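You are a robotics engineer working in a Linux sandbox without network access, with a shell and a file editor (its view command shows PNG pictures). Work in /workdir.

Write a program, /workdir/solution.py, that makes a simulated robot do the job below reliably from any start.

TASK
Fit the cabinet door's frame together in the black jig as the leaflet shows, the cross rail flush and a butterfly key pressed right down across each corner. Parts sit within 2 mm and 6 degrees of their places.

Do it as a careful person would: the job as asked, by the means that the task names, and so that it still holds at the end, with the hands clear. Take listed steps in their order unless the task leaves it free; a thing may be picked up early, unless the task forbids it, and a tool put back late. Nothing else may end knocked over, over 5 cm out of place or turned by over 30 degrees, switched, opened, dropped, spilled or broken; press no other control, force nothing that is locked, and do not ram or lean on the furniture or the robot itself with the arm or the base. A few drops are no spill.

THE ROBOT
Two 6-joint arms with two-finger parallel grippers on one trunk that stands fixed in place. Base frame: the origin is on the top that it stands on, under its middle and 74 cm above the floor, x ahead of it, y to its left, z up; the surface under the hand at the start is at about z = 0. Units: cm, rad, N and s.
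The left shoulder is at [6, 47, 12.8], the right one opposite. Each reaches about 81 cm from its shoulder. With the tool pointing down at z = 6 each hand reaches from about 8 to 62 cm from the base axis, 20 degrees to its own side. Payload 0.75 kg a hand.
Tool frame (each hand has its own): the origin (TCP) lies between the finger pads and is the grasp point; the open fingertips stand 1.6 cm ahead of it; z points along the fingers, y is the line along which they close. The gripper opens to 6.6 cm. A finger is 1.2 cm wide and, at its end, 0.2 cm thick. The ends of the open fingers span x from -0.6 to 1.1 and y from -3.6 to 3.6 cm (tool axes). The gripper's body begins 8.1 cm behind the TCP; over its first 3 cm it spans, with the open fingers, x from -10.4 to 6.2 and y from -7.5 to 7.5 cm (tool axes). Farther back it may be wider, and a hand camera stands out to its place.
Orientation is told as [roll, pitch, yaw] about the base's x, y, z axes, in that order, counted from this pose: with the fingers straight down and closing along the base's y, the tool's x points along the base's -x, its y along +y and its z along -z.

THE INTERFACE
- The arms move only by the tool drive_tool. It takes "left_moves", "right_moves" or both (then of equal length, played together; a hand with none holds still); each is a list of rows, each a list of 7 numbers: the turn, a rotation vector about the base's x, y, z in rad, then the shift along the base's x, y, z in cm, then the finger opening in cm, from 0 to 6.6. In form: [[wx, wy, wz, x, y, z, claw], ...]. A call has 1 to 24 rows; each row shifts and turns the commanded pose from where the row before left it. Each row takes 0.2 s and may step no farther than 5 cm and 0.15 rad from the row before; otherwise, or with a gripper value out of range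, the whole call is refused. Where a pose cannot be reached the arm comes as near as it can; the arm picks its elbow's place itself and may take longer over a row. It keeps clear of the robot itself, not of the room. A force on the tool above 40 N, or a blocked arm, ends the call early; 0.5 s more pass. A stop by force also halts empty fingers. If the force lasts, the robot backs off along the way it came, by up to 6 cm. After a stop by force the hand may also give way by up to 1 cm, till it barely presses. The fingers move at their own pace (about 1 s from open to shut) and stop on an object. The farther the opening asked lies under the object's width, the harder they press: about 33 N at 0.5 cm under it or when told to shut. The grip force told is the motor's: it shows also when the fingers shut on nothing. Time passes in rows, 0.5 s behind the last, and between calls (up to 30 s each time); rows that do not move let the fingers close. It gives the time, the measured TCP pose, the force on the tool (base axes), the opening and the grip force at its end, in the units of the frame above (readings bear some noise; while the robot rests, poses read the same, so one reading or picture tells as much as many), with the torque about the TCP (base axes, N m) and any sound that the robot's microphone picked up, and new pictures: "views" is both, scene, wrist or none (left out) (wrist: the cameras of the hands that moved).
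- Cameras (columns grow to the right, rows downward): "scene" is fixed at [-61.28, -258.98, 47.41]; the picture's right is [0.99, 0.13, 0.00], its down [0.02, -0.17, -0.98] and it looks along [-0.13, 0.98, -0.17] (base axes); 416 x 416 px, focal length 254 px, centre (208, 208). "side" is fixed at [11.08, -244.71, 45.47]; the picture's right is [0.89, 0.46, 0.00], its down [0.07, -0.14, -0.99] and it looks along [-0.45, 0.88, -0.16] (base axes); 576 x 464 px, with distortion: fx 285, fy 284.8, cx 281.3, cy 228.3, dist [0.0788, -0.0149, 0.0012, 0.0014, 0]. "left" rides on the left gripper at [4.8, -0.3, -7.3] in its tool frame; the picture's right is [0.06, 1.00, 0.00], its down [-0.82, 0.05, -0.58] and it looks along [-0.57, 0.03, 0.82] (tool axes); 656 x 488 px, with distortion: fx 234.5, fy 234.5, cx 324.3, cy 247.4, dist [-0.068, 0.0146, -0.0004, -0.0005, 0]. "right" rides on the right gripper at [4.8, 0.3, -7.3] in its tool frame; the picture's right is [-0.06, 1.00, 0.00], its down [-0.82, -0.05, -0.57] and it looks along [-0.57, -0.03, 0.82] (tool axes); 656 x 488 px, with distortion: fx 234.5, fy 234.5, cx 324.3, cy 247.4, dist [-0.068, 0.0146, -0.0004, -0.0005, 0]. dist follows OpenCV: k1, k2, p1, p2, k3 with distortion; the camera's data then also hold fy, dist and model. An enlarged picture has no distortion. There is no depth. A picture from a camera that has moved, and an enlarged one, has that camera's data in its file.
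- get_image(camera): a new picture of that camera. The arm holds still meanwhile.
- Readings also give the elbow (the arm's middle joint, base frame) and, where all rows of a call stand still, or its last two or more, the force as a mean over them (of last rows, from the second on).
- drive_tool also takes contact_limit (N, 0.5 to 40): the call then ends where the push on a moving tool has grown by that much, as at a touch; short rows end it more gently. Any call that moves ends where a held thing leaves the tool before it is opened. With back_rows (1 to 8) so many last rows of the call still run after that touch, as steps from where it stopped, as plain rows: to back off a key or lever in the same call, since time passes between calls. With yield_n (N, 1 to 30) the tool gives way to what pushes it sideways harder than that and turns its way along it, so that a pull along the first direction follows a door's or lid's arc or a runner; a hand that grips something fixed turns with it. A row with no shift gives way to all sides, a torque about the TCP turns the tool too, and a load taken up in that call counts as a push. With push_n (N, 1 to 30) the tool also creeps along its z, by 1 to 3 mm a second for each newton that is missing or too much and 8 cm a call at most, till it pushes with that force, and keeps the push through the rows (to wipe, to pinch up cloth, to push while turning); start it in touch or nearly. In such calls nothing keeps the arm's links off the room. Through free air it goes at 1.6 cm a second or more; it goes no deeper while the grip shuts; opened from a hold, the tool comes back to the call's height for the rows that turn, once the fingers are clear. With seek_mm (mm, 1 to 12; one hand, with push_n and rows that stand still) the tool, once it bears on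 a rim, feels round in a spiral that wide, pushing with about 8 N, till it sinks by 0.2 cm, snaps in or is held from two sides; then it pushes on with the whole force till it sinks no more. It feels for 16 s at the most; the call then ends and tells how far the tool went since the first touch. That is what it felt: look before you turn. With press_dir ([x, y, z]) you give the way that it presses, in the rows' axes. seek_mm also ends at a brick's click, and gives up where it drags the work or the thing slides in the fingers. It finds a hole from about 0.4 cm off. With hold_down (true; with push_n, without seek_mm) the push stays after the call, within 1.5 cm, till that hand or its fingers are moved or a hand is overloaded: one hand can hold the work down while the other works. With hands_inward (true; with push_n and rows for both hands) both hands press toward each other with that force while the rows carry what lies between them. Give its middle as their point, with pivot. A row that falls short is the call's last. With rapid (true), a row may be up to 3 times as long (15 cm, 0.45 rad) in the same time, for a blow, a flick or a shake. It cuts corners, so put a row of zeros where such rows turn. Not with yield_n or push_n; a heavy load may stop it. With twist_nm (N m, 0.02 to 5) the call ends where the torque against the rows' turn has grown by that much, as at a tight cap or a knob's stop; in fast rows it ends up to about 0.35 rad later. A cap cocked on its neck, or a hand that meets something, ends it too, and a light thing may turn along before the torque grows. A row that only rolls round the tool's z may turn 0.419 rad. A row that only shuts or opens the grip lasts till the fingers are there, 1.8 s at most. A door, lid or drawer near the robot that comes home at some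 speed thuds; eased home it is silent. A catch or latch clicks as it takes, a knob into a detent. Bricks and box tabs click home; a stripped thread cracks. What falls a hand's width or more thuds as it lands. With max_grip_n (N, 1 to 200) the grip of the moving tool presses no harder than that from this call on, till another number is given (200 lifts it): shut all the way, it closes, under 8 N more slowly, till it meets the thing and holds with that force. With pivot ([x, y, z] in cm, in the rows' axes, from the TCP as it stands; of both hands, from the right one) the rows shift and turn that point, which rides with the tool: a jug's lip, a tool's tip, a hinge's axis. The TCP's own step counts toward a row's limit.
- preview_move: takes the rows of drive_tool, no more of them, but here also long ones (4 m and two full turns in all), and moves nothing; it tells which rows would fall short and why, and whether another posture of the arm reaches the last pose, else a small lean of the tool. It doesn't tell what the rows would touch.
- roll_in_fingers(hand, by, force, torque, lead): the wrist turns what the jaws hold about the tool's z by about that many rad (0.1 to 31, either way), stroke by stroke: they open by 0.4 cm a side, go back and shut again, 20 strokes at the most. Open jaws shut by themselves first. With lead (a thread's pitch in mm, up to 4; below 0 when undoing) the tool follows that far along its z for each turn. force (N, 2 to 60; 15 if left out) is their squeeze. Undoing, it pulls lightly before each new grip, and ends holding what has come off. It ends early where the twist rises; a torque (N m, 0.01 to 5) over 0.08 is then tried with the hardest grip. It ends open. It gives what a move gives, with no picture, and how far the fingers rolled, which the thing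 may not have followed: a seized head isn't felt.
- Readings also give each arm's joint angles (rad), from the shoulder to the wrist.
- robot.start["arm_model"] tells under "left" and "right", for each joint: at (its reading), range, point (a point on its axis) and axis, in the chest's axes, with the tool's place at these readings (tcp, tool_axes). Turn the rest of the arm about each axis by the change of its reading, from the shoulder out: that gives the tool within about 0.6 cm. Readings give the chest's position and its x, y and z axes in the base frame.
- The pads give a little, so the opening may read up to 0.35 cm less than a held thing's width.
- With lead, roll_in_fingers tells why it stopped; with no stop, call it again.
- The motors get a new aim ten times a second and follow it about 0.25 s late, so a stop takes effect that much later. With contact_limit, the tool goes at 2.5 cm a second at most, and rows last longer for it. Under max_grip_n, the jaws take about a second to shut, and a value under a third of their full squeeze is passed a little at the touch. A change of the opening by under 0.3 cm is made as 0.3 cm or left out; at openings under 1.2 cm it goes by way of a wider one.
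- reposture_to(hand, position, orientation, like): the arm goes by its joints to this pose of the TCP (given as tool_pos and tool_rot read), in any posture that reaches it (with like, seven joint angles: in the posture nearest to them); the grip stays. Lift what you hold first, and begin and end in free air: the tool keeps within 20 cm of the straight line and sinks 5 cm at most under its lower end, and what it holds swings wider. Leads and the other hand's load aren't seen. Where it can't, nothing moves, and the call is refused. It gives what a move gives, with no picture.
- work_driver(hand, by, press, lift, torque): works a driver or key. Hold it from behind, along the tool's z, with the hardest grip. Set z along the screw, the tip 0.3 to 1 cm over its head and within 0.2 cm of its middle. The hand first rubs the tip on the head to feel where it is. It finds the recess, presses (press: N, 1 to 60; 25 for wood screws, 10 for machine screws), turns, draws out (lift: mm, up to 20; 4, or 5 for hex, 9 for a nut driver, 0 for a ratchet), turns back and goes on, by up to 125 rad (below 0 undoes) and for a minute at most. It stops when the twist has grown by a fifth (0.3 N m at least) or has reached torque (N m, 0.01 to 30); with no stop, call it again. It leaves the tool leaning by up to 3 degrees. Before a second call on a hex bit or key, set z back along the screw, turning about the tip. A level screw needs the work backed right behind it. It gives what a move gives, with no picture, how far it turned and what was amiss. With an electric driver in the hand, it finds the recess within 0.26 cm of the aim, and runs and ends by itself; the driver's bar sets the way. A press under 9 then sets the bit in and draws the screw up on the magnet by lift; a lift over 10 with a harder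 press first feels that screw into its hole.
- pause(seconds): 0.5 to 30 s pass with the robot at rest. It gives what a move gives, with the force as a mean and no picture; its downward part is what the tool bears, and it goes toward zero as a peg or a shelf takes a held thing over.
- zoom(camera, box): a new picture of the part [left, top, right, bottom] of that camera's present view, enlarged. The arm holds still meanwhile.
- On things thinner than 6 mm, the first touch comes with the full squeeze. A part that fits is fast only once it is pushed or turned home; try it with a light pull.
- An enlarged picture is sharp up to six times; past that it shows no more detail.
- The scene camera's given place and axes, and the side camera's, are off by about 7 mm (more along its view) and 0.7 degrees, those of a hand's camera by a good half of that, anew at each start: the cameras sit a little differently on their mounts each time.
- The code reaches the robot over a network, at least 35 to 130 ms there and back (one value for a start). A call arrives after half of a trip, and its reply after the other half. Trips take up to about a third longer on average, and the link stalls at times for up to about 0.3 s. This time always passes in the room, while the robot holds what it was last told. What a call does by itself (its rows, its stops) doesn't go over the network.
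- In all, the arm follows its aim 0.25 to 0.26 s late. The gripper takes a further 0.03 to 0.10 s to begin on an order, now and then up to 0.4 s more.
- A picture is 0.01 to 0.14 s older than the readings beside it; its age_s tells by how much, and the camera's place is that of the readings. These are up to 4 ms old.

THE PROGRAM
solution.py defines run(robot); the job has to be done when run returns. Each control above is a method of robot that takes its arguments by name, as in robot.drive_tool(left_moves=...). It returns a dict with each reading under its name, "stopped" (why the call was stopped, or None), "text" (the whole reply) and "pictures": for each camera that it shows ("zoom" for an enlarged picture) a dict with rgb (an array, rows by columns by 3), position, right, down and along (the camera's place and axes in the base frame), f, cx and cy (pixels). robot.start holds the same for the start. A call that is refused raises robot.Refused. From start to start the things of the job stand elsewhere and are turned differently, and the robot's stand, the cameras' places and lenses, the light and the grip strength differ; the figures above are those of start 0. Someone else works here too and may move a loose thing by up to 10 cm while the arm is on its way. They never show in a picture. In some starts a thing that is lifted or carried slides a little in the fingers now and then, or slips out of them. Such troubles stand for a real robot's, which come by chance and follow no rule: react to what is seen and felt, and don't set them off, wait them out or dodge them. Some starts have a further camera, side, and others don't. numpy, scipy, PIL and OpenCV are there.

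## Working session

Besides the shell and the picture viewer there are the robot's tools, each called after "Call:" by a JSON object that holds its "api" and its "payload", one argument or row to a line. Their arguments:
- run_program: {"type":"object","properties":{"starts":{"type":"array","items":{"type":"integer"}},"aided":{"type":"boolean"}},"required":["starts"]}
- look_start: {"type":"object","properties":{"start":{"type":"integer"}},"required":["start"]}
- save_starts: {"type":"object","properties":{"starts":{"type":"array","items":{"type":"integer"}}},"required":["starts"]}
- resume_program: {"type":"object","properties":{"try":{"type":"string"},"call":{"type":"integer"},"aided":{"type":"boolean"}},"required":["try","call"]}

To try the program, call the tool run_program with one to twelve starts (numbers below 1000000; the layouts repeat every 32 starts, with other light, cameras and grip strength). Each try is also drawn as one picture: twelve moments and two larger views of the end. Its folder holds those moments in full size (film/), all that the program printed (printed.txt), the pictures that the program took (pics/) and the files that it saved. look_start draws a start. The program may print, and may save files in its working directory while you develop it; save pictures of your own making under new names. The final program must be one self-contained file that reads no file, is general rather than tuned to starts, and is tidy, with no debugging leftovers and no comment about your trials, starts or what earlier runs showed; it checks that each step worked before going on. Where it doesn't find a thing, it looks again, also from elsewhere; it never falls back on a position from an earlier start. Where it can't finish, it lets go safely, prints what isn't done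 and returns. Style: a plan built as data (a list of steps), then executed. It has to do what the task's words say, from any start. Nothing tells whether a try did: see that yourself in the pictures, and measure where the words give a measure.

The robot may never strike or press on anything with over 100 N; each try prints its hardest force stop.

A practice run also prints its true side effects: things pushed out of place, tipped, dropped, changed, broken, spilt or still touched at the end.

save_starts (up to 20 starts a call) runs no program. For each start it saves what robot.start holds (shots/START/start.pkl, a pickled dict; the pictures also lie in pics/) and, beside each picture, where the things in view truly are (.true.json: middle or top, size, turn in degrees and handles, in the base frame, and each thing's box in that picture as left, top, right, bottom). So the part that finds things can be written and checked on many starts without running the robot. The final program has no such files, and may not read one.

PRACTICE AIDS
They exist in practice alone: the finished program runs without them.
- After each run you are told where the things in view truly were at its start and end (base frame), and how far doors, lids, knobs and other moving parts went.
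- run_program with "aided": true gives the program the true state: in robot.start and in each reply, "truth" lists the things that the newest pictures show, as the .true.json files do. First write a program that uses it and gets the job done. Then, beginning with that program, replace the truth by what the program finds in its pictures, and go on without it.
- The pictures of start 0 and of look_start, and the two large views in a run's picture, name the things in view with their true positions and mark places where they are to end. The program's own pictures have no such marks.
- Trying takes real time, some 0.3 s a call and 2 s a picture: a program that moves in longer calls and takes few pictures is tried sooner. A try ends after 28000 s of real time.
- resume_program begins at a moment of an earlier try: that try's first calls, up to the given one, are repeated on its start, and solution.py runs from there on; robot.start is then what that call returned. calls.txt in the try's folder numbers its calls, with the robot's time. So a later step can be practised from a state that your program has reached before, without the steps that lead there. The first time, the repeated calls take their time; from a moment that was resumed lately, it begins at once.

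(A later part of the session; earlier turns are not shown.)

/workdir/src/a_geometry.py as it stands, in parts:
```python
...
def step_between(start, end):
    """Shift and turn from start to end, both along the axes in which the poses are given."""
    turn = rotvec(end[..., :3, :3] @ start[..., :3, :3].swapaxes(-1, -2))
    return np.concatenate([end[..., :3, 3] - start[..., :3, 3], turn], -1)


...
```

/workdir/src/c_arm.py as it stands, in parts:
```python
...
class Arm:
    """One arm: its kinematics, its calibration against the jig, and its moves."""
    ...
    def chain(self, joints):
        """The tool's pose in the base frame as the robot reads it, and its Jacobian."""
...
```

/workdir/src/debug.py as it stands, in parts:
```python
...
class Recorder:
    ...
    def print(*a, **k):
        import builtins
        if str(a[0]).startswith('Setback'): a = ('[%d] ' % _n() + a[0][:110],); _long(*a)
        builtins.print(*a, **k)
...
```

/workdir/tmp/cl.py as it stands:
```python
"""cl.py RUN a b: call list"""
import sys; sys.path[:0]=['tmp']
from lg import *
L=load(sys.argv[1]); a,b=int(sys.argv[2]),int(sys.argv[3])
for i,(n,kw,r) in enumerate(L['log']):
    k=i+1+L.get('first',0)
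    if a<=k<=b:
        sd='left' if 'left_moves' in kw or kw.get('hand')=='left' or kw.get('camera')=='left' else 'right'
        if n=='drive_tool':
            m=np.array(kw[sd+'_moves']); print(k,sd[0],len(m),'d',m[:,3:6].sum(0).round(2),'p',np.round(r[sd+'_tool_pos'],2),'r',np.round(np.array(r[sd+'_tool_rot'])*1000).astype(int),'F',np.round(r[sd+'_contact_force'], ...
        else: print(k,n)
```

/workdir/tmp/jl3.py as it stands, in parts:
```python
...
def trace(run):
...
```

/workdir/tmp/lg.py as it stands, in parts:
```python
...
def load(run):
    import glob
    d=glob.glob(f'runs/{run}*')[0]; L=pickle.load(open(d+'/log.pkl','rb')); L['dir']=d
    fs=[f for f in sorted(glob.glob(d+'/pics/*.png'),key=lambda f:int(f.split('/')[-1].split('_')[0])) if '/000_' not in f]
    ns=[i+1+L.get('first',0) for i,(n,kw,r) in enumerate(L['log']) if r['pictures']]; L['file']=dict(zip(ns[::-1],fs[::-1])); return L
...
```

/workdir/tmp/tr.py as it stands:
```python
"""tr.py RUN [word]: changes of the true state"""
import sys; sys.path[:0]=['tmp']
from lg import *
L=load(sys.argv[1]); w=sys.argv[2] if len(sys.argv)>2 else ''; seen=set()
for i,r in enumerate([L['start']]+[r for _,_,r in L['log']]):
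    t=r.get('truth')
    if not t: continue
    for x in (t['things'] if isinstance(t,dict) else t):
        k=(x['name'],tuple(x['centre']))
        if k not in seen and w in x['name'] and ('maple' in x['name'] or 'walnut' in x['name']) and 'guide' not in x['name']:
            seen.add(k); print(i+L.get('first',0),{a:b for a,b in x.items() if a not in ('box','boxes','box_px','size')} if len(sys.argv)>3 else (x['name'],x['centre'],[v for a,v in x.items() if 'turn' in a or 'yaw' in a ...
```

```bash
cd /workdir && python tmp/jl3.py 043_start9 354 362; python tmp/cl.py 043_start9 357 362;  python tmp/jl3.py 043_start13 438 444; python tmp/cl.py 043_start13 440 444; python - <<'E'
import sys; sys.path[:0]=['tmp']
from jl3 import *
L=load('043_start9'); print(L['log'][359][2]['text']); print(L['log'][359][1])
for run in ('043_start9','043_start13','043_start11','043_start14'):
    D=trace(run)
    for a,b,c in zip(D,D[1:],D[2:]):
        if b['n']==2 and abs(b['da']).max()<1e-6 and b['w']>a['w']+0.8 and a['side']==b['side']:
            print(run,b['k'],b['side'],'elbow %.2f'%b['aim'][2],'F',a['F'],b['F'],'lag',((a['aim']-a['q'])*1e3).round(),'moved',(b['dq']*1e3).round())
E
```

```text
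[ 1.111  0.814  0.964 -0.188  0.833 -2.771] [[-57.42   -3.044 -10.267 -13.257  -5.374  -0.003]
 [ 31.5    -6.147 -20.732   5.936 -16.5     0.007]
 [  0.    -65.435 -39.532  -2.686  -9.893   0.002]]
354 n11 z 5.94 daim    0    2    3 | moved   -2   -3    3    5    3   -1 | lag   -4   -4    4   -2    6    0 | tau [ 0.3 -3.7 -1.2]
355 n11 z 5.94 daim    0    3    5 | moved   -1   -1    2    1   -4   -2 | lag   -3   -1    7    3    1   -1 | tau [ 0.4 -6.1 -4. ]
356 n11 z 5.93 daim    0    2    4 | moved    0   -2    5    0   -7    5 | lag   -3    3    6    7    7   -8 | tau [-0.4 -4.9 -1.5]
357 n11 z 5.91 daim    0    3    4 | moved   -1    2   -3    3    2   -9 | lag   -2    4   13    5   -1   -1 | tau [ 0.7 -7.7 -4.5]
358 n11 z 5.92 daim    0    2    3 | moved    1    2   -4   -3    6    3 | lag   -3    4   20   11    0   -6 | tau [ 0.  -6.1 -2.4]
359 n11 z 4.91 daim    0    2    3 | moved   -1    9   11    8   -3   10 | lag   -3   -3   12    0    7  -14 | tau [-0.1 -4.6 -3.4]
360 n 2 z 4.92 daim    0    0    0 | moved    0    0    0    3   -1   -3 | lag   -3   -3   13   -3    8  -12 | tau [0.1 0.6 0.7]
362 n 2 z 4.91 daim    0    0    0 | moved    2   -1    2    3   -2    0 | lag   -2   -8  -15    4    7   -5 | tau [-0.4  0.1  0.4]
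357 r 11 d [-0.03 -0.   -0.29] p [37.52 10.46  5.91] r [  -14   559 -2313] F [-1.5 -0.3 11.9] w 2.88  
358 r 11 d [-0.12 -0.15 -0.29] p [37.5  10.47  5.92] r [  -12   557 -2314] F [-3.7 -6.7  9.5] w 2.88  
359 r 11 d [-0.02 -0.19 -0.28] p [37.3  10.25  4.91] r [  -21   538 -2329] F [1.4 3.2 6.8] w 2.88  
360 r 2 d [0. 0. 0.] p [37.25 10.29  4.92] r [  -23   538 -2328] F [-1.1 -1.7 -0.8] w 4.2  
361 reposture_to
362 r 2 d [0. 0. 0.] p [37.02 10.1   4.91] r [  -17   524 -2325] F [-0.5 -2.1  0. ] w 5.4  
[ 1.1    0.869  0.84  -0.138  0.964 -2.832] [[-57.35   -3.163  -9.892 -14.624  -6.682  -0.005]
 [ 31.75   -6.211 -19.422   7.098 -16.581   0.005]
 [  0.    -65.513 -38.758  -2.246  -8.909   0.   ]]
438 n11 z 5.83 daim    0    2    4 | moved    0   -1    2    1   -5   -3 | lag   -2   13   -9    8   12    1 | tau [-0.3 -5.  -1.2]
439 n11 z 5.83 daim    0    2    4 | moved   -2   -3    7    8   -8    0 | lag    0   18  -12    3   18    1 | tau [-0.1 -4.4 -0.7]
440 n11 z 5.83 daim    0    2    5 | moved   -2    2   -5    8    5   -4 | lag    2   18   -2    3    7    2 | tau [ 0.  -9.6 -7. ]
441 n11 z 5.16 daim    0   -1   -3 | moved   -2    7    1   15   12    1 | lag    4    9   -6   -4   12   -5 | tau [-0.1 -6.8 -5.1]
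442 n 2 z 5.15 daim    0    0    0 | moved   -1   -1    2    7   -1   -2 | lag    5   10   -8  -10   13   -3 | tau [0.6 0.9 1.9]
444 n 2 z 5.00 daim    0    0    0 | moved    1    0   -2    6    2   -2 | lag   -2   -9  -15   -1   -1   -5 | tau [0.1 0.7 1.4]
440 r 11 d [-0.14  0.05 -0.28] p [37.77 10.35  5.83] r [  -23   483 -2312] F [ 3.6  6.9 13.8] w 2.89  
441 r 11 d [-0.22 -0.16  0.01] p [37.54 10.12  5.16] r [  -33   459 -2323] F [3.  6.1 9.8] w 2.89  
442 r 2 d [0. 0. 0.] p [37.5  10.11  5.15] r [  -39   457 -2326] F [-4.6 -6.4 -0.7] w 4.17  
443 reposture_to
444 r 2 d [0. 0. 0.] p [37.19  9.82  5.  ] r [  -35   433 -2327] F [-3.  -5.  -0.5] w 5.38  
time: 533.2
left_tool_pos: [24.55, 66.99, 31.73]
left_tool_rot: [0.031, 0.002, 0.744]
left_contact_force: [-1.0, -1.0, 0.1]
left_mean force: [-0.23, -0.96, -0.38]
left_torque: [0.0, -0.02, 0.01]
left_grip_width: 6.56
left_gripper_force: 0.0
left_joint angles: [-0.799, -0.246, 0.0, 1.536, -0.031, 1.854, -0.066]
left_elbow: [4.88, 45.9, 43.31]
right_tool_pos: [37.25, 10.29, 4.92]
right_tool_rot: [-0.023, 0.538, -2.328]
right_contact_force: [-1.1, -1.7, -0.8]
right_mean force: [-1.19, -1.47, -0.2]
right_torque: [0.09, -0.06, 0.02]
right_grip_width: 4.2
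right_gripper_force: 0.0
right_joint angles: [1.112, 0.822, 0.0, 0.977, -0.176, 0.826, -2.765]
right_elbow: [17.6, -23.7, 28.91]
right hand out of reach, approached as far as the arm can: row 1 (row 1: the arm can't take that pose from this posture; short by 0.0 cm and 0.052 rad)
right joints allow a turn about the tool's z of: [5.76, -0.175]
chest position: [-0.02, -0.0, 12.8]
chest axes: [[1.0, 0.0, 0.0], [0.0, 1.0, 0.0], [0.0, 0.0, 1.0]]
{'right_moves': [[0.0, 0.0, 0.0, 0.0, 0.0, 0.0, 4.2], [0.0, 0.0, 0.0, 0.0, 0.0, 0.0, 4.2]]}
043_start9 104 left elbow 1.12 F [ 0.9 -1.7  8.4] [ 5.2 -6.7  8.6] lag [-3. -7.  1. -7. -8.  4.] moved [-2.  5.  1. -5. -5.  4.]
043_start9 145 left elbow 1.17 F [-1.7  5.   6.2] [ 0.  -1.8  3.3] lag [ -1.  -5.   1. -10. -10.   2.] moved [-0.  3. -0. -2. -7.  0.]
043_start9 184 right elbow 1.44 F [-0.5  0.7  7.8] [-0.6 -1.7 -0.7] lag [-2. -7. -1.  8. -2. -1.] moved [ 0. -0.  0. -0. -0.  0.]
043_start9 225 left elbow 1.66 F [ 0.4 -0.8  4.2] [-0.1 -0.4  2.5] lag [ 2. -7.  2.  2. -7.  2.] moved [-0.  4.  1.  0. -2. -0.]
043_start9 267 right elbow 1.68 F [-0.2 -0.2  7.7] [-3.3 -3.3 -0.8] lag [ -3.  -6.   1.  -0. -14.   1.] moved [-0.  1. -2.  1.  8. -1.]
043_start9 310 left elbow 1.35 F [-0.1 -2.   3. ] [-1.6  2.3  1.6] lag [ -1.  -3. -10.  -4.   6.  -0.] moved [ 0.  2. -0. -1.  2.  2.]
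043_start9 360 right elbow 0.99 F [1.4 3.2 6.8] [-1.1 -1.7 -0.8] lag [ -3.  -3.  12.  -0.   7. -14.] moved [ 0. -0. -0.  3. -1. -3.]
043_start9 362 right elbow 0.96 F [-1.1 -1.7 -0.8] [-0.5 -2.1  0. ] lag [ -3.  -3.  13.  -3.   8. -12.] moved [ 2. -1.  2.  3. -2. -0.]
043_start9 463 right elbow 0.78 F [-4.3 -6.8 15.1] [5.4 9.5 1.9] lag [ 3. 23. 23.  6. 11. -2.] moved [ 1. -1.  3. -2. -6.  2.]
043_start9 465 right elbow 0.73 F [5.4 9.5 1.9] [-3.8 -7.4 -0.3] lag [ 2. 24. 20.  9. 17. -4.] moved [-0. -0.  1.  1. -3. -1.]
043_start9 554 right elbow 1.46 F [-0.3  5.3 11. ] [-0.2 -1.8  0.4] lag [ 2. -3.  2.  3. -3. -4.] moved [-0.  0. -1.  0.  1. -0.]
043_start9 604 left elbow 1.40 F [ 7.2 13.6  8.1] [ 1.5 -1.6  2.8] lag [81.  3. -7. 46. -5. -7.] moved [86.  8. -0. 48. -6. -1.]
043_start9 648 right elbow 0.70 F [ 5.8 12.1  8.4] [-1.  -3.9 -0.4] lag [  1. -16.   1.  -4.  -3.  -6.] moved [ 1.  1. -1. -3.  1.  0.]
043_start9 820 left elbow 2.30 F [-0.4 -2.5  8.2] [ 0.5 -1.7  3.1] lag [-0. -2.  3. -2. -3. -1.] moved [-1.  5.  1.  0. -4. -1.]
043_start9 822 left elbow 2.24 F [ 0.2  1.7 -6.4] [ 0.   1.3 -4.2] lag [ -1. -15. -19.   4.   3.  -4.] moved [ 1. -1. -3.  5.  3. -2.]
043_start9 917 left elbow 0.89 F [-7.2  8.2  9.7] [-4.4  4.   8. ] lag [-25.  12.  -7.  -2.   2.  -6.] moved [-9.  2. -3. -3.  2. -9.]
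043_start13 104 left elbow 1.11 F [ 4.4 -6.3  6.2] [-1.4  2.   2.5] lag [-1. -6. -7. -5.  3.  5.] moved [ 1.  1.  2. -1.  2.  1.]
043_start13 139 left elbow 1.07 F [-0.2 -0.5  1.3] [ 0.4 -5.4  1.9] lag [ -1. -12.   3.  -0.  -7.   2.] moved [  1.  -0.   6.   0. -10.  -1.]
043_start13 177 right elbow 1.42 F [-1.4 -5.9  4.2] [ 0.2  1.2 -0.2] lag [-5. -7.  1.  4. -5. -6.] moved [-0. -0.  1. -0. -0. -0.]
043_start13 217 left elbow 1.67 F [ 2.1 -2.4  9.3] [ 1.7 -1.4  2.9] lag [  3.  -2.   5.  -2. -11.   2.] moved [-0.  3.  5. -0. -7.  0.]
043_start13 260 right elbow 1.65 F [-1.4  0.3  7.9] [-0.7  0.1 -0.6] lag [ -4.  -5.  -1.  -5. -10.   3.] moved [ 0.  0. -1. -0.  3.  0.]
043_start13 301 left elbow 1.11 F [ 2.7 -5.6  5.3] [ 0.1  0.2 -0.4] lag [-6. -5.  2. -3.  1.  7.] moved [ 0. -1.  2. -2. -2. -1.]
043_start13 357 right elbow 2.48 F [-0.6  1.7 10.4] [ 0.3  2.3 -1.3] lag [-1.  7.  3. -4. -3. -0.] moved [ 1. -1.  1. -0.  0. -1.]
043_start13 359 right elbow 2.41 F [-0.2 -0.7 -6. ] [ 0.1  2.5 -0.2] lag [ -4. -12. -15.   2.   3.  -3.] moved [-2. -1.  0.  2. -1. -2.]
043_start13 442 right elbow 0.84 F [3.  6.1 9.8] [-4.6 -6.4 -0.7] lag [ 4.  9. -6. -4. 12. -5.] moved [-1. -1.  2.  7. -1. -2.]
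043_start13 444 right elbow 0.83 F [-4.6 -6.4 -0.7] [-3.  -5.  -0.5] lag [  5.  10.  -8. -10.  13.  -3.] moved [ 1.  0. -2.  6.  2. -2.]
043_start11 101 left elbow 0.96 F [ 1.4 -2.5  7.8] [-4.3  4.  -0.5] lag [  3.  -9.  -1.   1. -11.  -1.] moved [-1.  1. -1.  2.  4.  1.]
043_start11 138 left elbow 1.16 F [0.1 1.4 2.7] [-1.1 -0.1 -0.1] lag [  1. -10.  -1.  -4.  -6.   4.] moved [ 0.  0. -0.  1.  0. -0.]
043_start11 178 right elbow 0.77 F [1.2 4.1 4.3] [-3.  -6.9  1.5] lag [ 0. -9. -2. -6.  0.  3.] moved [ 0.  2. -1. -0.  4.  1.]
043_start11 189 right elbow 1.77 F [-0.4  0.8  3.5] [-2.9 -2.1 -0.2] lag [-5. -3. -4.  0.  2. -4.] moved [ 0.  0. -1.  0.  1.  0.]
043_start11 267 right elbow 1.68 F [0.7 1.  7.1] [0.6 0.  3.5] lag [-0. -5.  1.  0. -7. -1.] moved [ 1.  2.  3.  1. -6.  1.]
043_start11 310 left elbow 0.77 F [  5.1 -15.5   6.5] [-3.   8.  -1.1] lag [-5. -8. -7. -3. 11. -2.] moved [-0.  0. -1. -3.  3.  2.]
043_start11 355 right elbow 0.86 F [-4.8 -7.2  1.8] [1.5 2.5 2.5] lag [ -0. -12.   2.  -1.  -5.  -3.] moved [-0.  1.  4. -3. -3. -2.]
043_start11 407 right elbow 0.88 F [3.9 3.7 8.1] [-2.7 -5.7  1.2] lag [  6. -11.   7.   4. -18.  -4.] moved [ 0.  4.  3.  3. -6.  1.]
043_start11 453 right elbow 1.38 F [3.3 2.6 9.4] [2.9 2.4 9.8] lag [  6.  -8.  11.   4. -14.   1.] moved [-1. -2.  2.  3. -5. -2.]
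043_start11 503 right elbow 1.87 F [2.6 2.8 5.1] [-0.6  1.   5.4] lag [ 1. -3.  4.  4.  8.  4.] moved [5. 1. 4. 6. 0. 1.]
043_start14 108 left elbow 1.05 F [-4.5  4.9  3.7] [-4.2  4.9  2. ] lag [ -2. -10.  -1.   2.  -8.  -4.] moved [-1.  6. -4. -1.  3.  1.]
043_start14 147 left elbow 1.21 F [ 1.9 -1.4  8.3] [ 1.8 -5.   5.1] lag [  3. -14.  11.   4. -14.  -4.] moved [ 0.  0.  8.  5. -9. -6.]
043_start14 191 right elbow 0.77 F [ 8.9 20.   6.8] [ 4.3 12.1  8.6] lag [ 0. -7.  3.  4. 22. -2.] moved [-1. -1.  8. -0. 19. -0.]
043_start14 237 right elbow 1.74 F [1.  1.8 4.2] [0.7 0.3 1.9] lag [ 1.  3. -0. -5. 19. -4.] moved [ 0.  8.  3. -7. 15.  0.]
043_start14 278 left elbow 0.80 F [-3.   5.1  0.9] [-2.9  5.6  1.4] lag [ -1. -18.   2.  -5.  -3.  -0.] moved [ 1. -0.  1. -2.  1.  2.]
043_start14 329 right elbow 1.17 F [-0.1  1.8  5.6] [1.5 1.1 4.6] lag [-3. -1.  3. -7.  1.  7.] moved [-2.  4.  4. -4.  3.  8.]
043_start14 380 right elbow 0.87 F [ 8.5 18.5  0.8] [-2.4 -4.4 -2.9] lag [ -4. -32.  -3.  -1.   9.   0.] moved [ 0. -0. -0. -1. 21.  2.]
043_start14 429 right elbow 1.43 F [-0.2 -3.8  4.6] [1.3 2.3 2.7] lag [  3. -10.   5.  -2.  -5.   4.] moved [ 1. -0.  6. -0. -5.  1.]
043_start14 461 right elbow 1.42 F [-0.2  0.2  2.8] [-1.2  0.4  3. ] lag [-5. -3. -1. -1.  4. -7.] moved [ 1.  4.  3. -1.  2.  1.]
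043_start14 513 right elbow 1.64 F [-2.  -5.6  7.6] [ 0.  -3.1  1.9] lag [  1.  -4.  -1.   5.  -9. -16.] moved [ 0.  7.  1.  2. -3. -3.]
043_start14 549 right elbow 1.86 F [1.8 1.6 4.2] [0.3 0.6 3.1] lag [-7. -5.  0.  6.  4. -5.] moved [ 0.  3.  2. -1.  1.  7.]
```

```bash
cd /workdir && python - <<'E'
import sys; sys.path[:0]=['tmp']
from jl3 import *
for run in ('043_start14',):
    D=trace(run); L=load(run)
    for d in D:
        nxt=L['log'][d['k']][0] if d['k']<len(L['log']) else ''
        if d['side']=='right' and d['n']>5 and d['n']!=11 and nxt=='get_image':
            e=S.step_between(d['T'],S.Arm.chain(A,d['aim'])[0]) if 0 else d['J']@(d['aim']-d['q'])
            print(d['k'],'n',d['n'],'lag',((d['aim']-d['q'])*1e3).round(),'cart',e[:3].round(2),(e[3:]*1e3).round(),'F',d['F'])
E
```

```text
46 n 12 lag [ -6. -10. -13.  -1.  -2.  -8.] cart [ 0.29 -0.16  0.93] [ 21. -15.   2.] F [ -9.2 -13.2  -9.9]
48 n 19 lag [ -7. -13.  -4.  -1.  -5.   3.] cart [ 0.36 -0.15  0.8 ] [ 17. -13. -10.] F [ -8.2 -11.3  -3.9]
50 n 12 lag [ -9. -31.   2.   1.  -5.  -1.] cart [ 0.12 -0.46  1.4 ] [ 27. -21.  -8.] F [8.2 9.2 4.2]
52 n 12 lag [  3.  -5. -22.  -0.   0.  -0.] cart [-0.01  0.26  0.94] [ 21. -16.   4.] F [ -7.  -10.   -6.6]
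54 n 21 lag [ -7. -12. -12.  -2.  -4.  -7.] cart [ 0.24 -0.34  1.06] [ 15. -24.  -1.] F [-5.4 -3.1 -4. ]
56 n 8 lag [  2. -27.  -9.   2.   5.  -1.] cart [-0.4  -0.34  1.43] [ 26. -15.   4.] F [ 7.5 10.1  6.9]
58 n 6 lag [  3. -26.  -3.   5.   4.   1.] cart [-0.44 -0.32  1.13] [24. -9.  5.] F [ 7.  10.3  5. ]
60 n 9 lag [ -8. -15.  -1.  -4.  -1.  -9.] cart [ 0.04 -0.32  0.38] [ 11. -15.   0.] F [5.5 6.7 4.4]
62 n 6 lag [ -1.  -5. -16.  -2.  -4.   1.] cart [0.17 0.03 0.63] [ 10. -23.  -2.] F [-6.6 -2.3 -5.9]
64 n 9 lag [-10.  -5. -23.   2.   3.  -5.] cart [ 0.16 -0.37  0.94] [  9. -24.  -4.] F [-13.   -2.9  -9.5]
66 n 12 lag [ -6. -15. -26.  -1.  12.  -6.] cart [-0.35 -0.22  1.43] [ -9. -27.  -1.] F [ 6.1 -1.   1.9]
68 n 9 lag [ -6. -14.  -3.   1.   2.  -3.] cart [-0.29 -0.02  0.49] [ -7. -13.  -2.] F [ 7.  -2.   5.3]
70 n 6 lag [ -8. -14.   0.  -2.  -0.  -5.] cart [-0.35 -0.    0.34] [-9. -9. -4.] F [ 5.8 -2.9  3.5]
155 n 21 lag [  0.  -4.   3.   6.  -5. -14.] cart [0.01 0.07 0.06] [ 5. -8.  9.] F [ 1.1 -0.4  4.8]
169 n 6 lag [ -3. -17. -18.  -2.   1.   6.] cart [0.71 0.16 0.93] [ 11. -31.  -8.] F [-0.4  0.6 -7.2]
173 n 7 lag [  3. -15. -13.  -1.  -1.  -8.] cart [-0.03  0.41  1.33] [ 25. -12.  11.] F [ -7.3 -19.6  -2.9]
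194 n 18 lag [ -5. -37.   2.  -6.  -7.   5.] cart [ 0.18 -0.42  1.88] [ 34. -26. -11.] F [ 7.4 14.1  5.3]
196 n 12 lag [-11. -18.  -2.  22.  -9. -31.] cart [ 0.31 -0.12  0.96] [ 24. -18.   0.] F [3.2 7.  1.2]
199 n 9 lag [ -5.  -5.  -0.   6.  -3. -11.] cart [0.07 0.07 0.15] [9. 2. 4.] F [0.6 2.  4. ]
213 n 6 lag [ -2. -18. -23.   4.   8.  -6.] cart [0.25 0.69 1.14] [32. -8.  1.] F [-0.9 -0.8 -5.1]
215 n 13 lag [ -6.  -1. -29.  -0.  10.  -5.] cart [0.69 0.33 0.84] [ 14. -13.  -1.] F [-7.8 -6.7 -1.9]
240 n 19 lag [  2. -11. -11.   4.  -5.   1.] cart [-0.04  0.23  0.88] [ 25. -14.   2.] F [ -8.3 -10.9  -7.4]
242 n 15 lag [-18. -12.   3.  36. -16. -45.] cart [ 0.29 -0.12  0.5 ] [ 21. -17.  -0.] F [2.5 5.6 2.8]
313 n 6 lag [ -5. -25. -27.   1.   8.  -5.] cart [0.77 0.22 1.51] [ 23. -37.  -2.] F [ 1.4  1.1 -4.2]
317 n 18 lag [  7. -10. -16.  -7.  -3.   1.] cart [-0.04  0.57  1.31] [ 21. -22.   8.] F [ -7.8 -14.8  -1.6]
348 n 12 lag [ -4. -21.   2.  -5. -14.   2.] cart [ 0.18 -0.12  1.01] [ 25. -22.  -4.] F [3.3 7.8 1.2]
351 n 16 lag [ -3.  -4. -10.  -4.   9.   1.] cart [ 0.18 -0.22  0.48] [-4. -6. -3.] F [3.2 0.8 2. ]
364 n 6 lag [ -1. -25. -29.   2.   9.  -2.] cart [0.81 0.01 2.04] [  2. -45.  -0.] F [ 0.4  0.4 -4.9]
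368 n 17 lag [  2.  -7. -25.  -2.   5.   2.] cart [0.12 0.43 1.17] [ 23. -13.   1.] F [ -7.6 -16.1  -2. ]
395 n 15 lag [ -8. -46.   7.   0. -16.  -7.] cart [ 0.22 -0.44  2.23] [ 49. -26.  -1.] F [-2.2 -1.5 -5.3]
397 n 14 lag [ -6. -19.   1.  14.  -8. -19.] cart [ 0.13 -0.1   0.83] [ 23. -14.   0.] F [2.8 7.3 1.9]
399 n 20 lag [-15.   4.   0.   5. -10. -15.] cart [ 0.22 -0.07 -0.08] [ 6. -3. -2.] F [-0.5  0.9  2.5]
412 n 6 lag [ -9.  -7. -19.   4.  -3. -12.] cart [0.67 0.26 0.64] [ 16. -23.   1.] F [ 0.4  0.  -5.8]
415 n 19 lag [  2. -12. -11.  -2.  -6.   5.] cart [0.01 0.48 0.9 ] [27. -7. -2.] F [ -1.9 -12.1  -1.8]
446 n 6 lag [ -1. -35. -19.   3.   5.  -0.] cart [0.13 0.57 2.3 ] [49. -6. -2.] F [ 0.1  0.1 -4.8]
449 n 15 lag [ -6. -30.  -3.   2.   3. -10.] cart [ 0.28 -0.08  1.54] [ 21. -22.   3.] F [7.2 7.1 0.5]
478 n 15 lag [-14. -13.  -4.  33.  -6. -33.] cart [ 0.22 -0.06  0.7 ] [ 22. -12.  -2.] F [4.6 4.2 3. ]
481 n 15 lag [ -3.  -5. -14.  -2.   3.   2.] cart [ 0.37 -0.13  0.7 ] [  0. -15.  -3.] F [1.7 0.5 3.2]
496 n 7 lag [  1. -32. -32.  -2.   9.   5.] cart [0.72 0.16 2.87] [  8. -53.  -1.] F [ 0.5 -0.3 -5.9]
500 n 17 lag [-1. -3. -3.  2.  1. -8.] cart [0.02 0.1  0.27] [ 7. -1.  6.] F [-0.1  1.   3.5]
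517 n 12 lag [ -1. -13.   5.   2.  -0.  -7.] cart [-0.01 -0.07  0.47] [8. 0. 5.] F [0.5 1.2 3. ]
530 n 6 lag [  1. -30. -29.  -0.  15.  -5.] cart [0.08 0.66 2.3 ] [43. -8.  6.] F [-0.3 -0.1 -4.8]
534 n 15 lag [-13. -33.   5.   3.  -4.  -4.] cart [ 0.41 -0.2   1.17] [ 28. -16. -10.] F [ 5.4  8.1 -1.8]
564 n 13 lag [  2.  -7. -22.   1.   5.   1.] cart [0.01 0.22 0.97] [ 21. -12.   1.] F [-5.4 -9.9 -5.8]
566 n 15 lag [-14.  -8.  -4.  12.  -6. -18.] cart [ 0.35 -0.08  0.54] [ 14. -14.  -6.] F [1.4 5.6 2.8]
568 n 18 lag [  5.  -3. -36.  -0.  12.   1.] cart [-0.13  0.23  1.17] [ 22. -15.   3.] F [ -8.8 -15.   -8.1]
570 n 15 lag [-14. -14. -11.  20.   5. -23.] cart [ 0.35 -0.1   0.92] [ 18. -11.  -5.] F [4.9 7.  1.6]
572 n 15 lag [  1.  -5. -26.   2.   6.  -7.] cart [-0.    0.18  1.1 ] [ 22. -14.   8.] F [ -9.7 -13.6  -7.4]
574 n 14 lag [-17. -19.  -2.  38.  -5. -46.] cart [ 0.27 -0.22  0.92] [ 22. -13.   1.] F [2.7 8.  2.1]
```

```bash
cd /workdir && python tmp/cl.py 043_start9 895 942; python tmp/tr.py 043_start9 side | tail -8; python tmp/tr.py 043_start9 key | tail -30
```

```text
895 zoom
896 l 2 d [-0.09 -0.08 -1.16] p [ 37.55 -10.09   7.55] r [ -63  478 2252] F [-8.4 17.4 -1.9] w 2.88  
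897 l 2 d [ 0.32  0.44 -1.83] p [ 37.81 -10.17   6.41] r [ -75  480 2248] F [ 1.6 -2.2  3.7] w 2.88  
898 l 2 d [-0.19  0.34 -0.4 ] p [37.72 -9.82  5.73] r [ -79  464 2250] F [ 1.4 -3.6  2.2] w 2.88  
899 l 2 d [ 0.09 -0.43 -0.22] p [ 37.8  -10.11   5.69] r [ -73  481 2248] F [ 4.  -8.5  5.8] w 2.88  
900 l 2 d [-0.07  0.09 -0.21] p [ 37.81 -10.14   5.67] r [ -73  487 2246] F [ 0.4 -2.   4.6] w 2.88  
901 l 2 d [ 0.01 -0.05 -0.2 ] p [ 37.8  -10.13   5.67] r [ -72  487 2248] F [-4.   8.8  4.2] w 2.88  
902 l 2 d [-0.07  0.11 -0.2 ] p [ 37.81 -10.14   5.67] r [ -70  487 2252] F [ 3.5 -7.8  8.8] w 2.88  
903 l 2 d [-0.09  0.12 -0.2 ] p [ 37.8  -10.13   5.67] r [ -68  487 2253] F [-2.4  5.1  4.1] w 2.88  
904 l 2 d [-0.07  0.04 -0.2 ] p [ 37.79 -10.11   5.66] r [ -68  487 2253] F [  5.9 -12.    8.7] w 2.88  
905 l 2 d [-0.05  0.05 -0.19] p [ 37.77 -10.1    5.65] r [ -64  491 2252] F [ 0.7 -0.4  8.1] w 2.88  
906 l 2 d [-0.02 -0.13 -0.2 ] p [ 37.8  -10.12   5.6 ] r [ -56  494 2259] F [ 3.4 -8.7 11. ] w 2.88  
907 l 2 d [-0.13  0.01 -0.  ] p [ 37.8  -10.13   5.6 ] r [ -54  494 2258] F [ 4.1 -9.5 11.1] w 2.88  
908 l 2 d [-0.02 -0.   -0.  ] p [ 37.55 -10.15   5.41] r [ -47  489 2260] F [ 1.6 -3.3  9.1] w 2.88  
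909 l 2 d [ 0.28 -0.01  0.  ] p [ 37.54 -10.18   5.4 ] r [ -54  490 2255] F [-6.3  9.9  5.9] w 2.88  
910 l 2 d [0.18 0.2  0.01] p [ 37.53 -10.23   5.39] r [ -59  492 2252] F [ 1.3 -5.8  7.3] w 2.88  
911 l 2 d [0.19 0.07 0.01] p [ 37.55 -10.08   5.01] r [ -77  489 2248] F [ 1.5 -4.6  3.9] w 2.88  
912 l 2 d [ 0.33 -0.04  0.01] p [ 37.54 -10.1    4.69] r [ -87  490 2238] F [ 0.8 -5.7  5.6] w 2.88  
913 l 2 d [0.22 0.   0.01] p [ 37.54 -10.17   4.6 ] r [-101  497 2236] F [-4.3  4.8  3.2] w 2.88  
914 l 2 d [ 0.26  0.03 -0.45] p [ 37.53 -10.19   4.58] r [-112  503 2232] F [-1.1 -5.7 10.7] w 2.88  
915 l 2 d [ 0.12  0.18 -0.46] p [ 37.53 -10.2    4.57] r [-119  506 2229] F [-3.2  0.9 10.3] w 2.88  
916 l 11 d [ 0.03  0.18 -0.27] p [ 37.51 -10.19   4.52] r [-133  511 2219] F [-7.2  8.2  9.7] w 2.88  
917 l 2 d [0. 0. 0.] p [38.08 -9.89  4.48] r [-141  509 2217] F [-4.4  4.   8. ] w 4.12  
918 l 5 d [-0.72 -0.92  7.81] p [38.05 -9.78  8.23] r [-136  511 2222] F [-0.5  1.  -5.8] w 4.16  
919 l 2 d [0. 0. 0.] p [38.07 -9.86  8.58] r [-134  517 2225] F [ 0.4  0.8 -6. ] w 1.6  
920 l 2 d [ 0.1  -0.37 -2.68] p [ 38.14 -10.42   7.73] r [ -66  447 2244] F [-10.   19.3  -1.4] w 1.6  
921 l 2 d [-0.63 -0.09 -1.02] p [ 37.89 -10.5    6.59] r [ -68  445 2236] F [ 4.5 -9.6  2.5] w 1.6  
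922 l 2 d [ 0.    0.01 -0.34] p [ 37.94 -10.52   6.55] r [ -70  449 2236] F [ 1.4 -1.7  2.6] w 1.6  
923 l 2 d [-0.05  0.13 -0.32] p [ 37.93 -10.49   6.29] r [ -73  449 2234] F [ 5.9 -9.3  5.1] w 1.6  
924 l 2 d [ 0.04 -0.03 -0.13] p [ 37.94 -10.51   6.28] r [ -73  450 2234] F [  7.3 -14.8   7.4] w 1.6  
925 l 2 d [-0.05  0.1  -0.13] p [ 37.88 -10.46   6.25] r [ -77  450 2231] F [ 5.3 -9.6  3.2] w 1.56  
926 l 2 d [ 0.13 -0.07 -0.1 ] p [ 37.9  -10.5    6.24] r [ -82  454 2227] F [  6.1 -11.8   7. ] w 1.6  
927 l 2 d [ 0.03  0.08 -0.1 ] p [ 37.88 -10.51   6.24] r [ -84  461 2229] F [  7.1 -14.2   6.7] w 1.6  
928 l 2 d [ 0.16 -0.1  -0.1 ] p [ 37.89 -10.55   6.24] r [ -87  466 2230] F [  5.5 -13.1   8.6] w 1.6  
929 l 2 d [ 0.04  0.11 -0.1 ] p [ 37.91 -10.58   6.23] r [ -87  469 2229] F [  7.  -12.8   8.4] w 1.6  
930 l 2 d [-0.04  0.05 -0.09] p [ 37.81 -10.38   6.13] r [ -91  457 2231] F [-6.1 14.4  3.3] w 1.6  
931 l 2 d [ 0.05 -0.03 -0.7 ] p [ 37.93 -10.5    6.11] r [ -89  468 2229] F [-4.4  7.1  7.6] w 1.6  
932 l 2 d [-0.24  0.22 -0.7 ] p [ 37.99 -10.62   6.09] r [ -89  475 2229] F [ 3.5 -8.3 12.3] w 1.6  
933 l 2 d [-0.2   0.37 -0.68] p [ 37.68 -10.06   4.9 ] r [ -93  445 2225] F [ 2.  -3.8  7.5] w 1.56  
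934 l 2 d [ 0.28 -0.72 -0.7 ] p [ 38.18 -10.48   4.85] r [ -80  477 2236] F [-1.1  1.7 16.6] w 1.56  
935 l 2 d [-0.69  0.34 -0.69] p [ 38.23 -10.16   4.63] r [ -66  462 2242] F [-4.8 10.5 11.2] w 1.52  
936 l 2 d [-0.42 -0.35 -0.71] p [ 38.26 -10.14   4.48] r [ -40  461 2253] F [-0.2  3.5 20.9] w 1.48  
937 l 2 d [-0.47 -0.16 -0.7 ] p [ 38.3  -10.15   4.43] r [ -19  463 2262] F [-7.  19.7 21.1] w 1.48  
938 l 2 d [-0.39 -0.03 -0.69] p [ 38.35 -10.17   4.41] r [   0  466 2263] F [ 0.8  5.3 27.6] w 1.44  
939 l 5 d [2.6  0.2  9.91] p [ 38.25 -10.06   7.67] r [  -2  468 2265] F [-0.7 -0.8 -4.9] w 1.6  
940 l 24 d [-5.43 15.45  6.86] p [33.35  4.68 15.99] r [  -92   260 -2414] F [ 10.  -18.    3.2] w 6.6  
941 l 24 d [-3.01 -4.77  6.08] p [30.25 -0.13 22.07] r [-214 -148 -185] F [  6.7 -11.    3.1] w 6.6  
942 l 4 d [0.88 0.3  0.39] p [31.17  0.21 22.47] r [-230 -176  -47] F [  7.7 -13.1   3.3] w 6.6  
932 ('short maple side', [31.9, -11.6, 3.0], [-6.0, 6])
933 ('short maple side', [31.9, -11.6, 3.1], [-6.0, 24])
934 ('short maple side', [32.5, -12.3, 3.3], [-4.0, 30])
935 ('short maple side', [32.5, -12.2, 3.3], [-5.0, 34])
936 ('short maple side', [32.6, -12.3, 3.3], [-4.0, 36])
937 ('short maple side', [32.6, -12.4, 3.4], [-4.0, 37])
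938 ('short maple side', [32.6, -12.5, 3.4], [-3.0, 37])
939 ('short maple side', [32.7, -12.5, 3.2], [-2.0, 23])
817 ('walnut butterfly key', [19.9, 30.2, 1.4], [0.0, 2])
818 ('walnut butterfly key', [19.9, 30.3, 1.1], [0.0, 1])
819 ('walnut butterfly key', [19.8, 30.4, 1.0], [0.0, 1])
888 ('walnut butterfly key', [19.8, 30.4, 1.1], [-2.0, 2])
889 ('walnut butterfly key', [19.8, 30.4, 6.9], [-2.0, 2])
892 ('walnut butterfly key', [38.8, -8.7, 7.4], [-129.0, 5])
893 ('walnut butterfly key', [38.7, -10.4, 7.4], [-134.0, 6])
896 ('walnut butterfly key', [38.3, -10.7, 6.2], [-136.0, 3])
897 ('walnut butterfly key', [38.6, -10.8, 5.1], [-136.0, 3])
898 ('walnut butterfly key', [38.4, -10.4, 4.4], [-135.0, 3])
899 ('walnut butterfly key', [38.6, -10.7, 4.3], [-136.0, 3])
905 ('walnut butterfly key', [38.5, -10.7, 4.3], [-136.0, 3])
908 ('walnut butterfly key', [38.3, -10.8, 4.1], [-136.0, 2])
911 ('walnut butterfly key', [38.3, -10.7, 3.7], [-135.0, 2])
912 ('walnut butterfly key', [38.3, -10.7, 3.4], [-136.0, 3])
913 ('walnut butterfly key', [38.3, -10.7, 3.3], [-135.0, 3])
916 ('walnut butterfly key', [38.3, -10.7, 3.2], [-135.0, 4])
917 ('walnut butterfly key', [38.3, 10.9, 3.1], [136.0, 0])
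917 ('walnut butterfly key', [38.4, -10.7, 3.2], [-135.0, 1])
918 ('walnut butterfly key', [38.4, -10.7, 7.0], [-137.0, 16])
919 ('walnut butterfly key', [38.9, -11.7, 4.3], [-139.0, 4])
924 ('walnut butterfly key', [38.9, -11.8, 4.3], [-140.0, 0])
928 ('walnut butterfly key', [39.0, -11.9, 4.3], [-140.0, 1])
931 ('walnut butterfly key', [39.1, -12.0, 4.3], [-141.0, 1])
932 ('walnut butterfly key', [39.1, -12.1, 4.3], [-141.0, 1])
933 ('walnut butterfly key', [39.2, -11.8, 4.4], [-138.0, 15])
934 ('walnut butterfly key', [39.7, -12.1, 4.5], [-136.0, 19])
935 ('walnut butterfly key', [39.8, -12.0, 4.5], [-136.0, 21])
936 ('walnut butterfly key', [39.8, -11.9, 4.5], [-135.0, 22])
939 ('walnut butterfly key', [39.9, -12.1, 4.6], [-134.0, 14])
```

```bash
cd /workdir && python tmp/ov.py 043_start9 888 945 0.7 3
```

```text
(no output)
```

View /workdir/tmp/a.png

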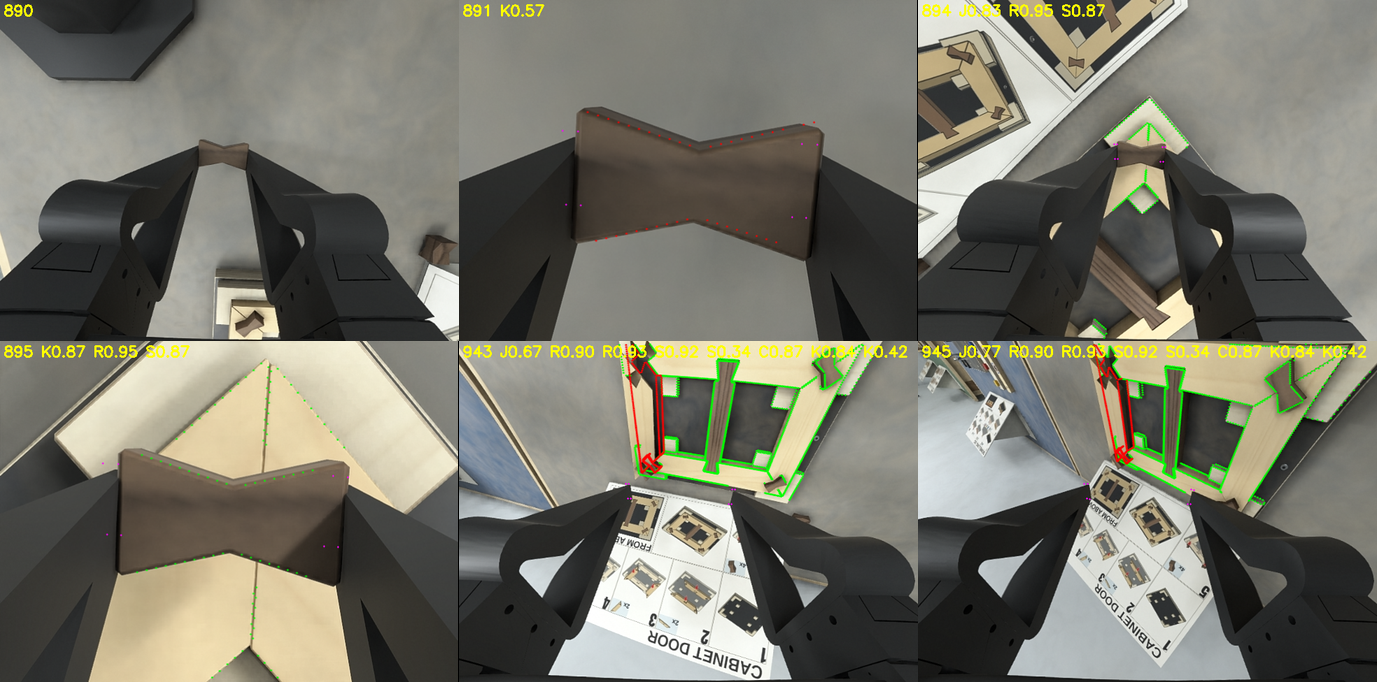

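```bash
cd /workdir && python tmp/cl.py 043_start13 566 587; python tmp/tr.py 043_start13 key | tail -22;  python tmp/ov.py 043_start13 486 575 0.55 4
```

```text
566 r 11 d [-0.17  0.21 -0.28] p [37.96 10.35  6.04] r [ -10 -448  804] F [ 2.3  4.2 14.5] w 2.89  
567 r 11 d [-0.3  -0.    0.01] p [37.87 10.22  6.02] r [  -2 -435  812] F [ 3.9  9.4 16.2] w 2.89  
568 r 11 d [-0.11  0.25 -0.01] p [37.83 10.32  6.02] r [   2 -440  804] F [ 4.3  7.2 16.7] w 2.89  
569 r 11 d [ 0.17 -0.05 -0.  ] p [37.9  10.43  6.01] r [   3 -448  805] F [-2.4 -7.6 11.8] w 2.89  
570 r 5 d [0.75 0.75 6.9 ] p [37.89 10.43  8.03] r [   2 -443  806] F [-1.6 -2.  -4.8] w 2.89  
571 r 5 d [-0.24 -0.04 -1.24] p [37.97 10.32  8.54] r [ -14 -428  798] F [ -8.4 -19.8  -2.2] w 2.89  
572 get_image
573 zoom
574 r 2 d [-0.34 -1.55 -1.08] p [37.12  9.2   7.58] r [  -3 -313  798] F [-1.9 -2.4  0.9] w 2.89  
575 r 3 d [-0.6  -1.27 -8.74] p [37.1   9.2   5.09] r [  -9 -318  806] F [ 4.   9.8 38.2] w 2.89  
576 r 4 d [3.66 5.95 0.69] p [37.24  9.41  5.23] r [  -3 -333  801] F [ -8.7 -16.6  -2.5] w 2.89 stopped in row 2 (right hand): the force on the tool passed its limit at 55 N (the readings are from after the stop); the commanded pose is now the measured one 
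577 reposture_to
578 r 6 d [ -0.67  -1.54 -13.09] p [37.27  9.49  5.13] r [ -12 -311  801] F [ 7.3 15.4  6. ] w 2.89 stopped in row 4 (right hand): the force on the tool passed its limit at 54 N (the readings are from after the stop); the commanded pose is now the measured one 
579 reposture_to
580 r 6 d [ -1.18  -2.44 -13.11] p [37.24  9.49  5.15] r [ -14 -306  801] F [1.9 4.  1.4] w 2.89 stopped in row 4 (right hand): the force on the tool passed its limit at 47 N (the readings are from after the stop); the commanded pose is now the measured one 
581 reposture_to
582 r 6 d [ -1.27  -2.69 -13.11] p [37.26  9.49  5.12] r [ -16 -307  803] F [3.2 7.7 3.8] w 2.89 stopped in row 4 (right hand): the force on the tool passed its limit at 45 N (the readings are from after the stop); the commanded pose is now the measured one 
583 reposture_to
584 r 6 d [ -1.3   -2.76 -13.11] p [37.25  9.47  5.32] r [ -16 -304  805] F [ -9.  -16.7  -1.2] w 2.89 stopped in row 4 (right hand): the force on the tool passed its limit at 49 N (the readings are from after the stop); the commanded pose is now the measured one 
585 reposture_to
586 r 6 d [ -1.47  -3.   -13.27] p [37.27  9.47  5.13] r [ -17 -304  808] F [-3.6 -8.4 -1.2] w 2.89 stopped in row 4 (right hand): the force on the tool passed its limit at 46 N (the readings are from after the stop); the commanded pose is now the measured one 
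587 r 24 d [ 11.4  -48.01  18.72] p [37.26  9.48  5.15] r [ -15 -309  810] F [ -8.3 -14.9  -0.9] w 2.89 stopped in row 4 (right hand): the force on the tool passed its limit at 51 N (the readings are from after the stop); the commanded pose is now the measured one 
532 ('walnut butterfly key', [38.3, 10.9, 3.1], [136.0, 1])
535 ('walnut butterfly key', [38.1, 10.5, 5.1], [-43.0, 2])
536 ('walnut butterfly key', [38.1, 10.6, 5.1], [-43.0, 3])
545 ('walnut butterfly key', [38.4, 10.7, 5.1], [-44.0, 4])
546 ('walnut butterfly key', [38.3, 10.6, 5.1], [-43.0, 4])
547 ('walnut butterfly key', [38.3, 10.6, 7.5], [-44.0, 4])
548 ('walnut butterfly key', [38.4, 10.6, 7.8], [-45.0, 3])
551 ('walnut butterfly key', [38.3, 10.5, 7.2], [-45.0, 3])
552 ('walnut butterfly key', [38.2, 10.5, 6.1], [-44.0, 3])
553 ('walnut butterfly key', [38.2, 10.6, 5.6], [-44.0, 3])
565 ('walnut butterfly key', [38.2, 10.4, 5.1], [-45.0, 4])
570 ('walnut butterfly key', [38.2, 10.6, 7.1], [-44.0, 3])
571 ('walnut butterfly key', [38.3, 10.5, 7.6], [-45.0, 2])
574 ('walnut butterfly key', [37.4, 9.4, 6.6], [-45.0, 5])
575 ('walnut butterfly key', [37.3, 9.3, 4.3], [-44.0, 0])
576 ('walnut butterfly key', [37.4, 9.5, 4.4], [-45.0, 0])
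577 ('walnut butterfly key', [37.2, 9.1, 4.3], [-45.0, 1])
578 ('walnut butterfly key', [37.5, 9.6, 4.3], [-44.0, 1])
580 ('walnut butterfly key', [37.4, 9.5, 4.3], [-44.0, 1])
582 ('walnut butterfly key', [37.5, 9.5, 4.3], [-44.0, 1])
584 ('walnut butterfly key', [37.4, 9.5, 4.5], [-44.0, 1])
585 ('walnut butterfly key', [37.3, 9.2, 4.3], [-45.0, 3])
```

View /workdir/tmp/a.png

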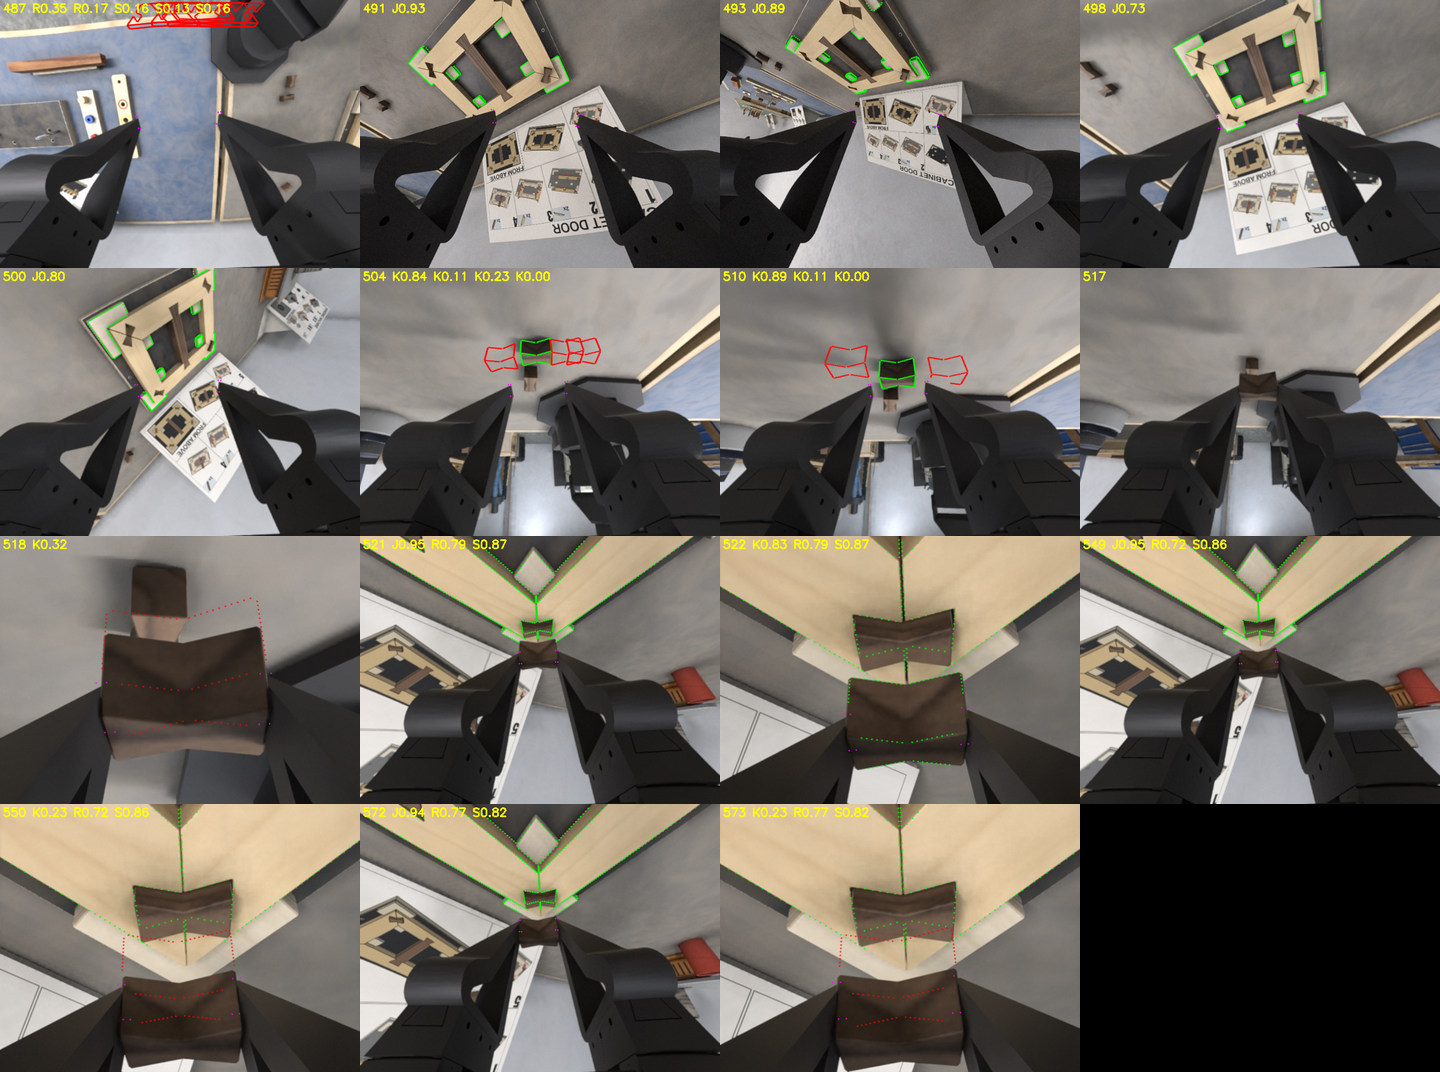

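```bash
cd /workdir && python - <<'E'
import sys; sys.path[:0]=['tmp']
from jl3 import *
for d in trace('043_start13'):
    if 568<=d['k']<=578: print(d['k'],'q',d['q'],'aim',d['aim'])
E
```

```text
568 q [ 1.101  0.918  0.725 -0.14   1.079  0.336] aim [ 1.106  0.939  0.731 -0.127  1.085  0.332]
569 q [ 1.102  0.918  0.729 -0.141  1.068  0.336] aim [ 1.106  0.939  0.732 -0.137  1.082  0.335]
570 q [ 1.101  0.918  0.661 -0.135  1.141  0.324] aim [ 1.101  0.889  0.622 -0.133  1.152  0.319]
571 q [ 1.104  0.943  0.591 -0.149  1.206  0.333] aim [ 1.11   0.937  0.559 -0.15   1.21   0.335]
574 q [ 1.094  1.     0.484 -0.095  1.359  0.302] aim [ 1.089  1.005  0.432 -0.094  1.385  0.294]
575 q [ 1.096  0.984  0.601 -0.103  1.257  0.308] aim [ 1.089  1.045  0.628 -0.1    1.25   0.305]
576 q [ 1.095  0.98   0.607 -0.103  1.239  0.312] aim [ 1.089  1.113  0.561 -0.152  0.903  0.368]
578 q [ 1.096  1.029  0.509 -0.104  1.311  0.308] aim [ 1.094  1.294  0.356 -0.1    1.373  0.294]
```

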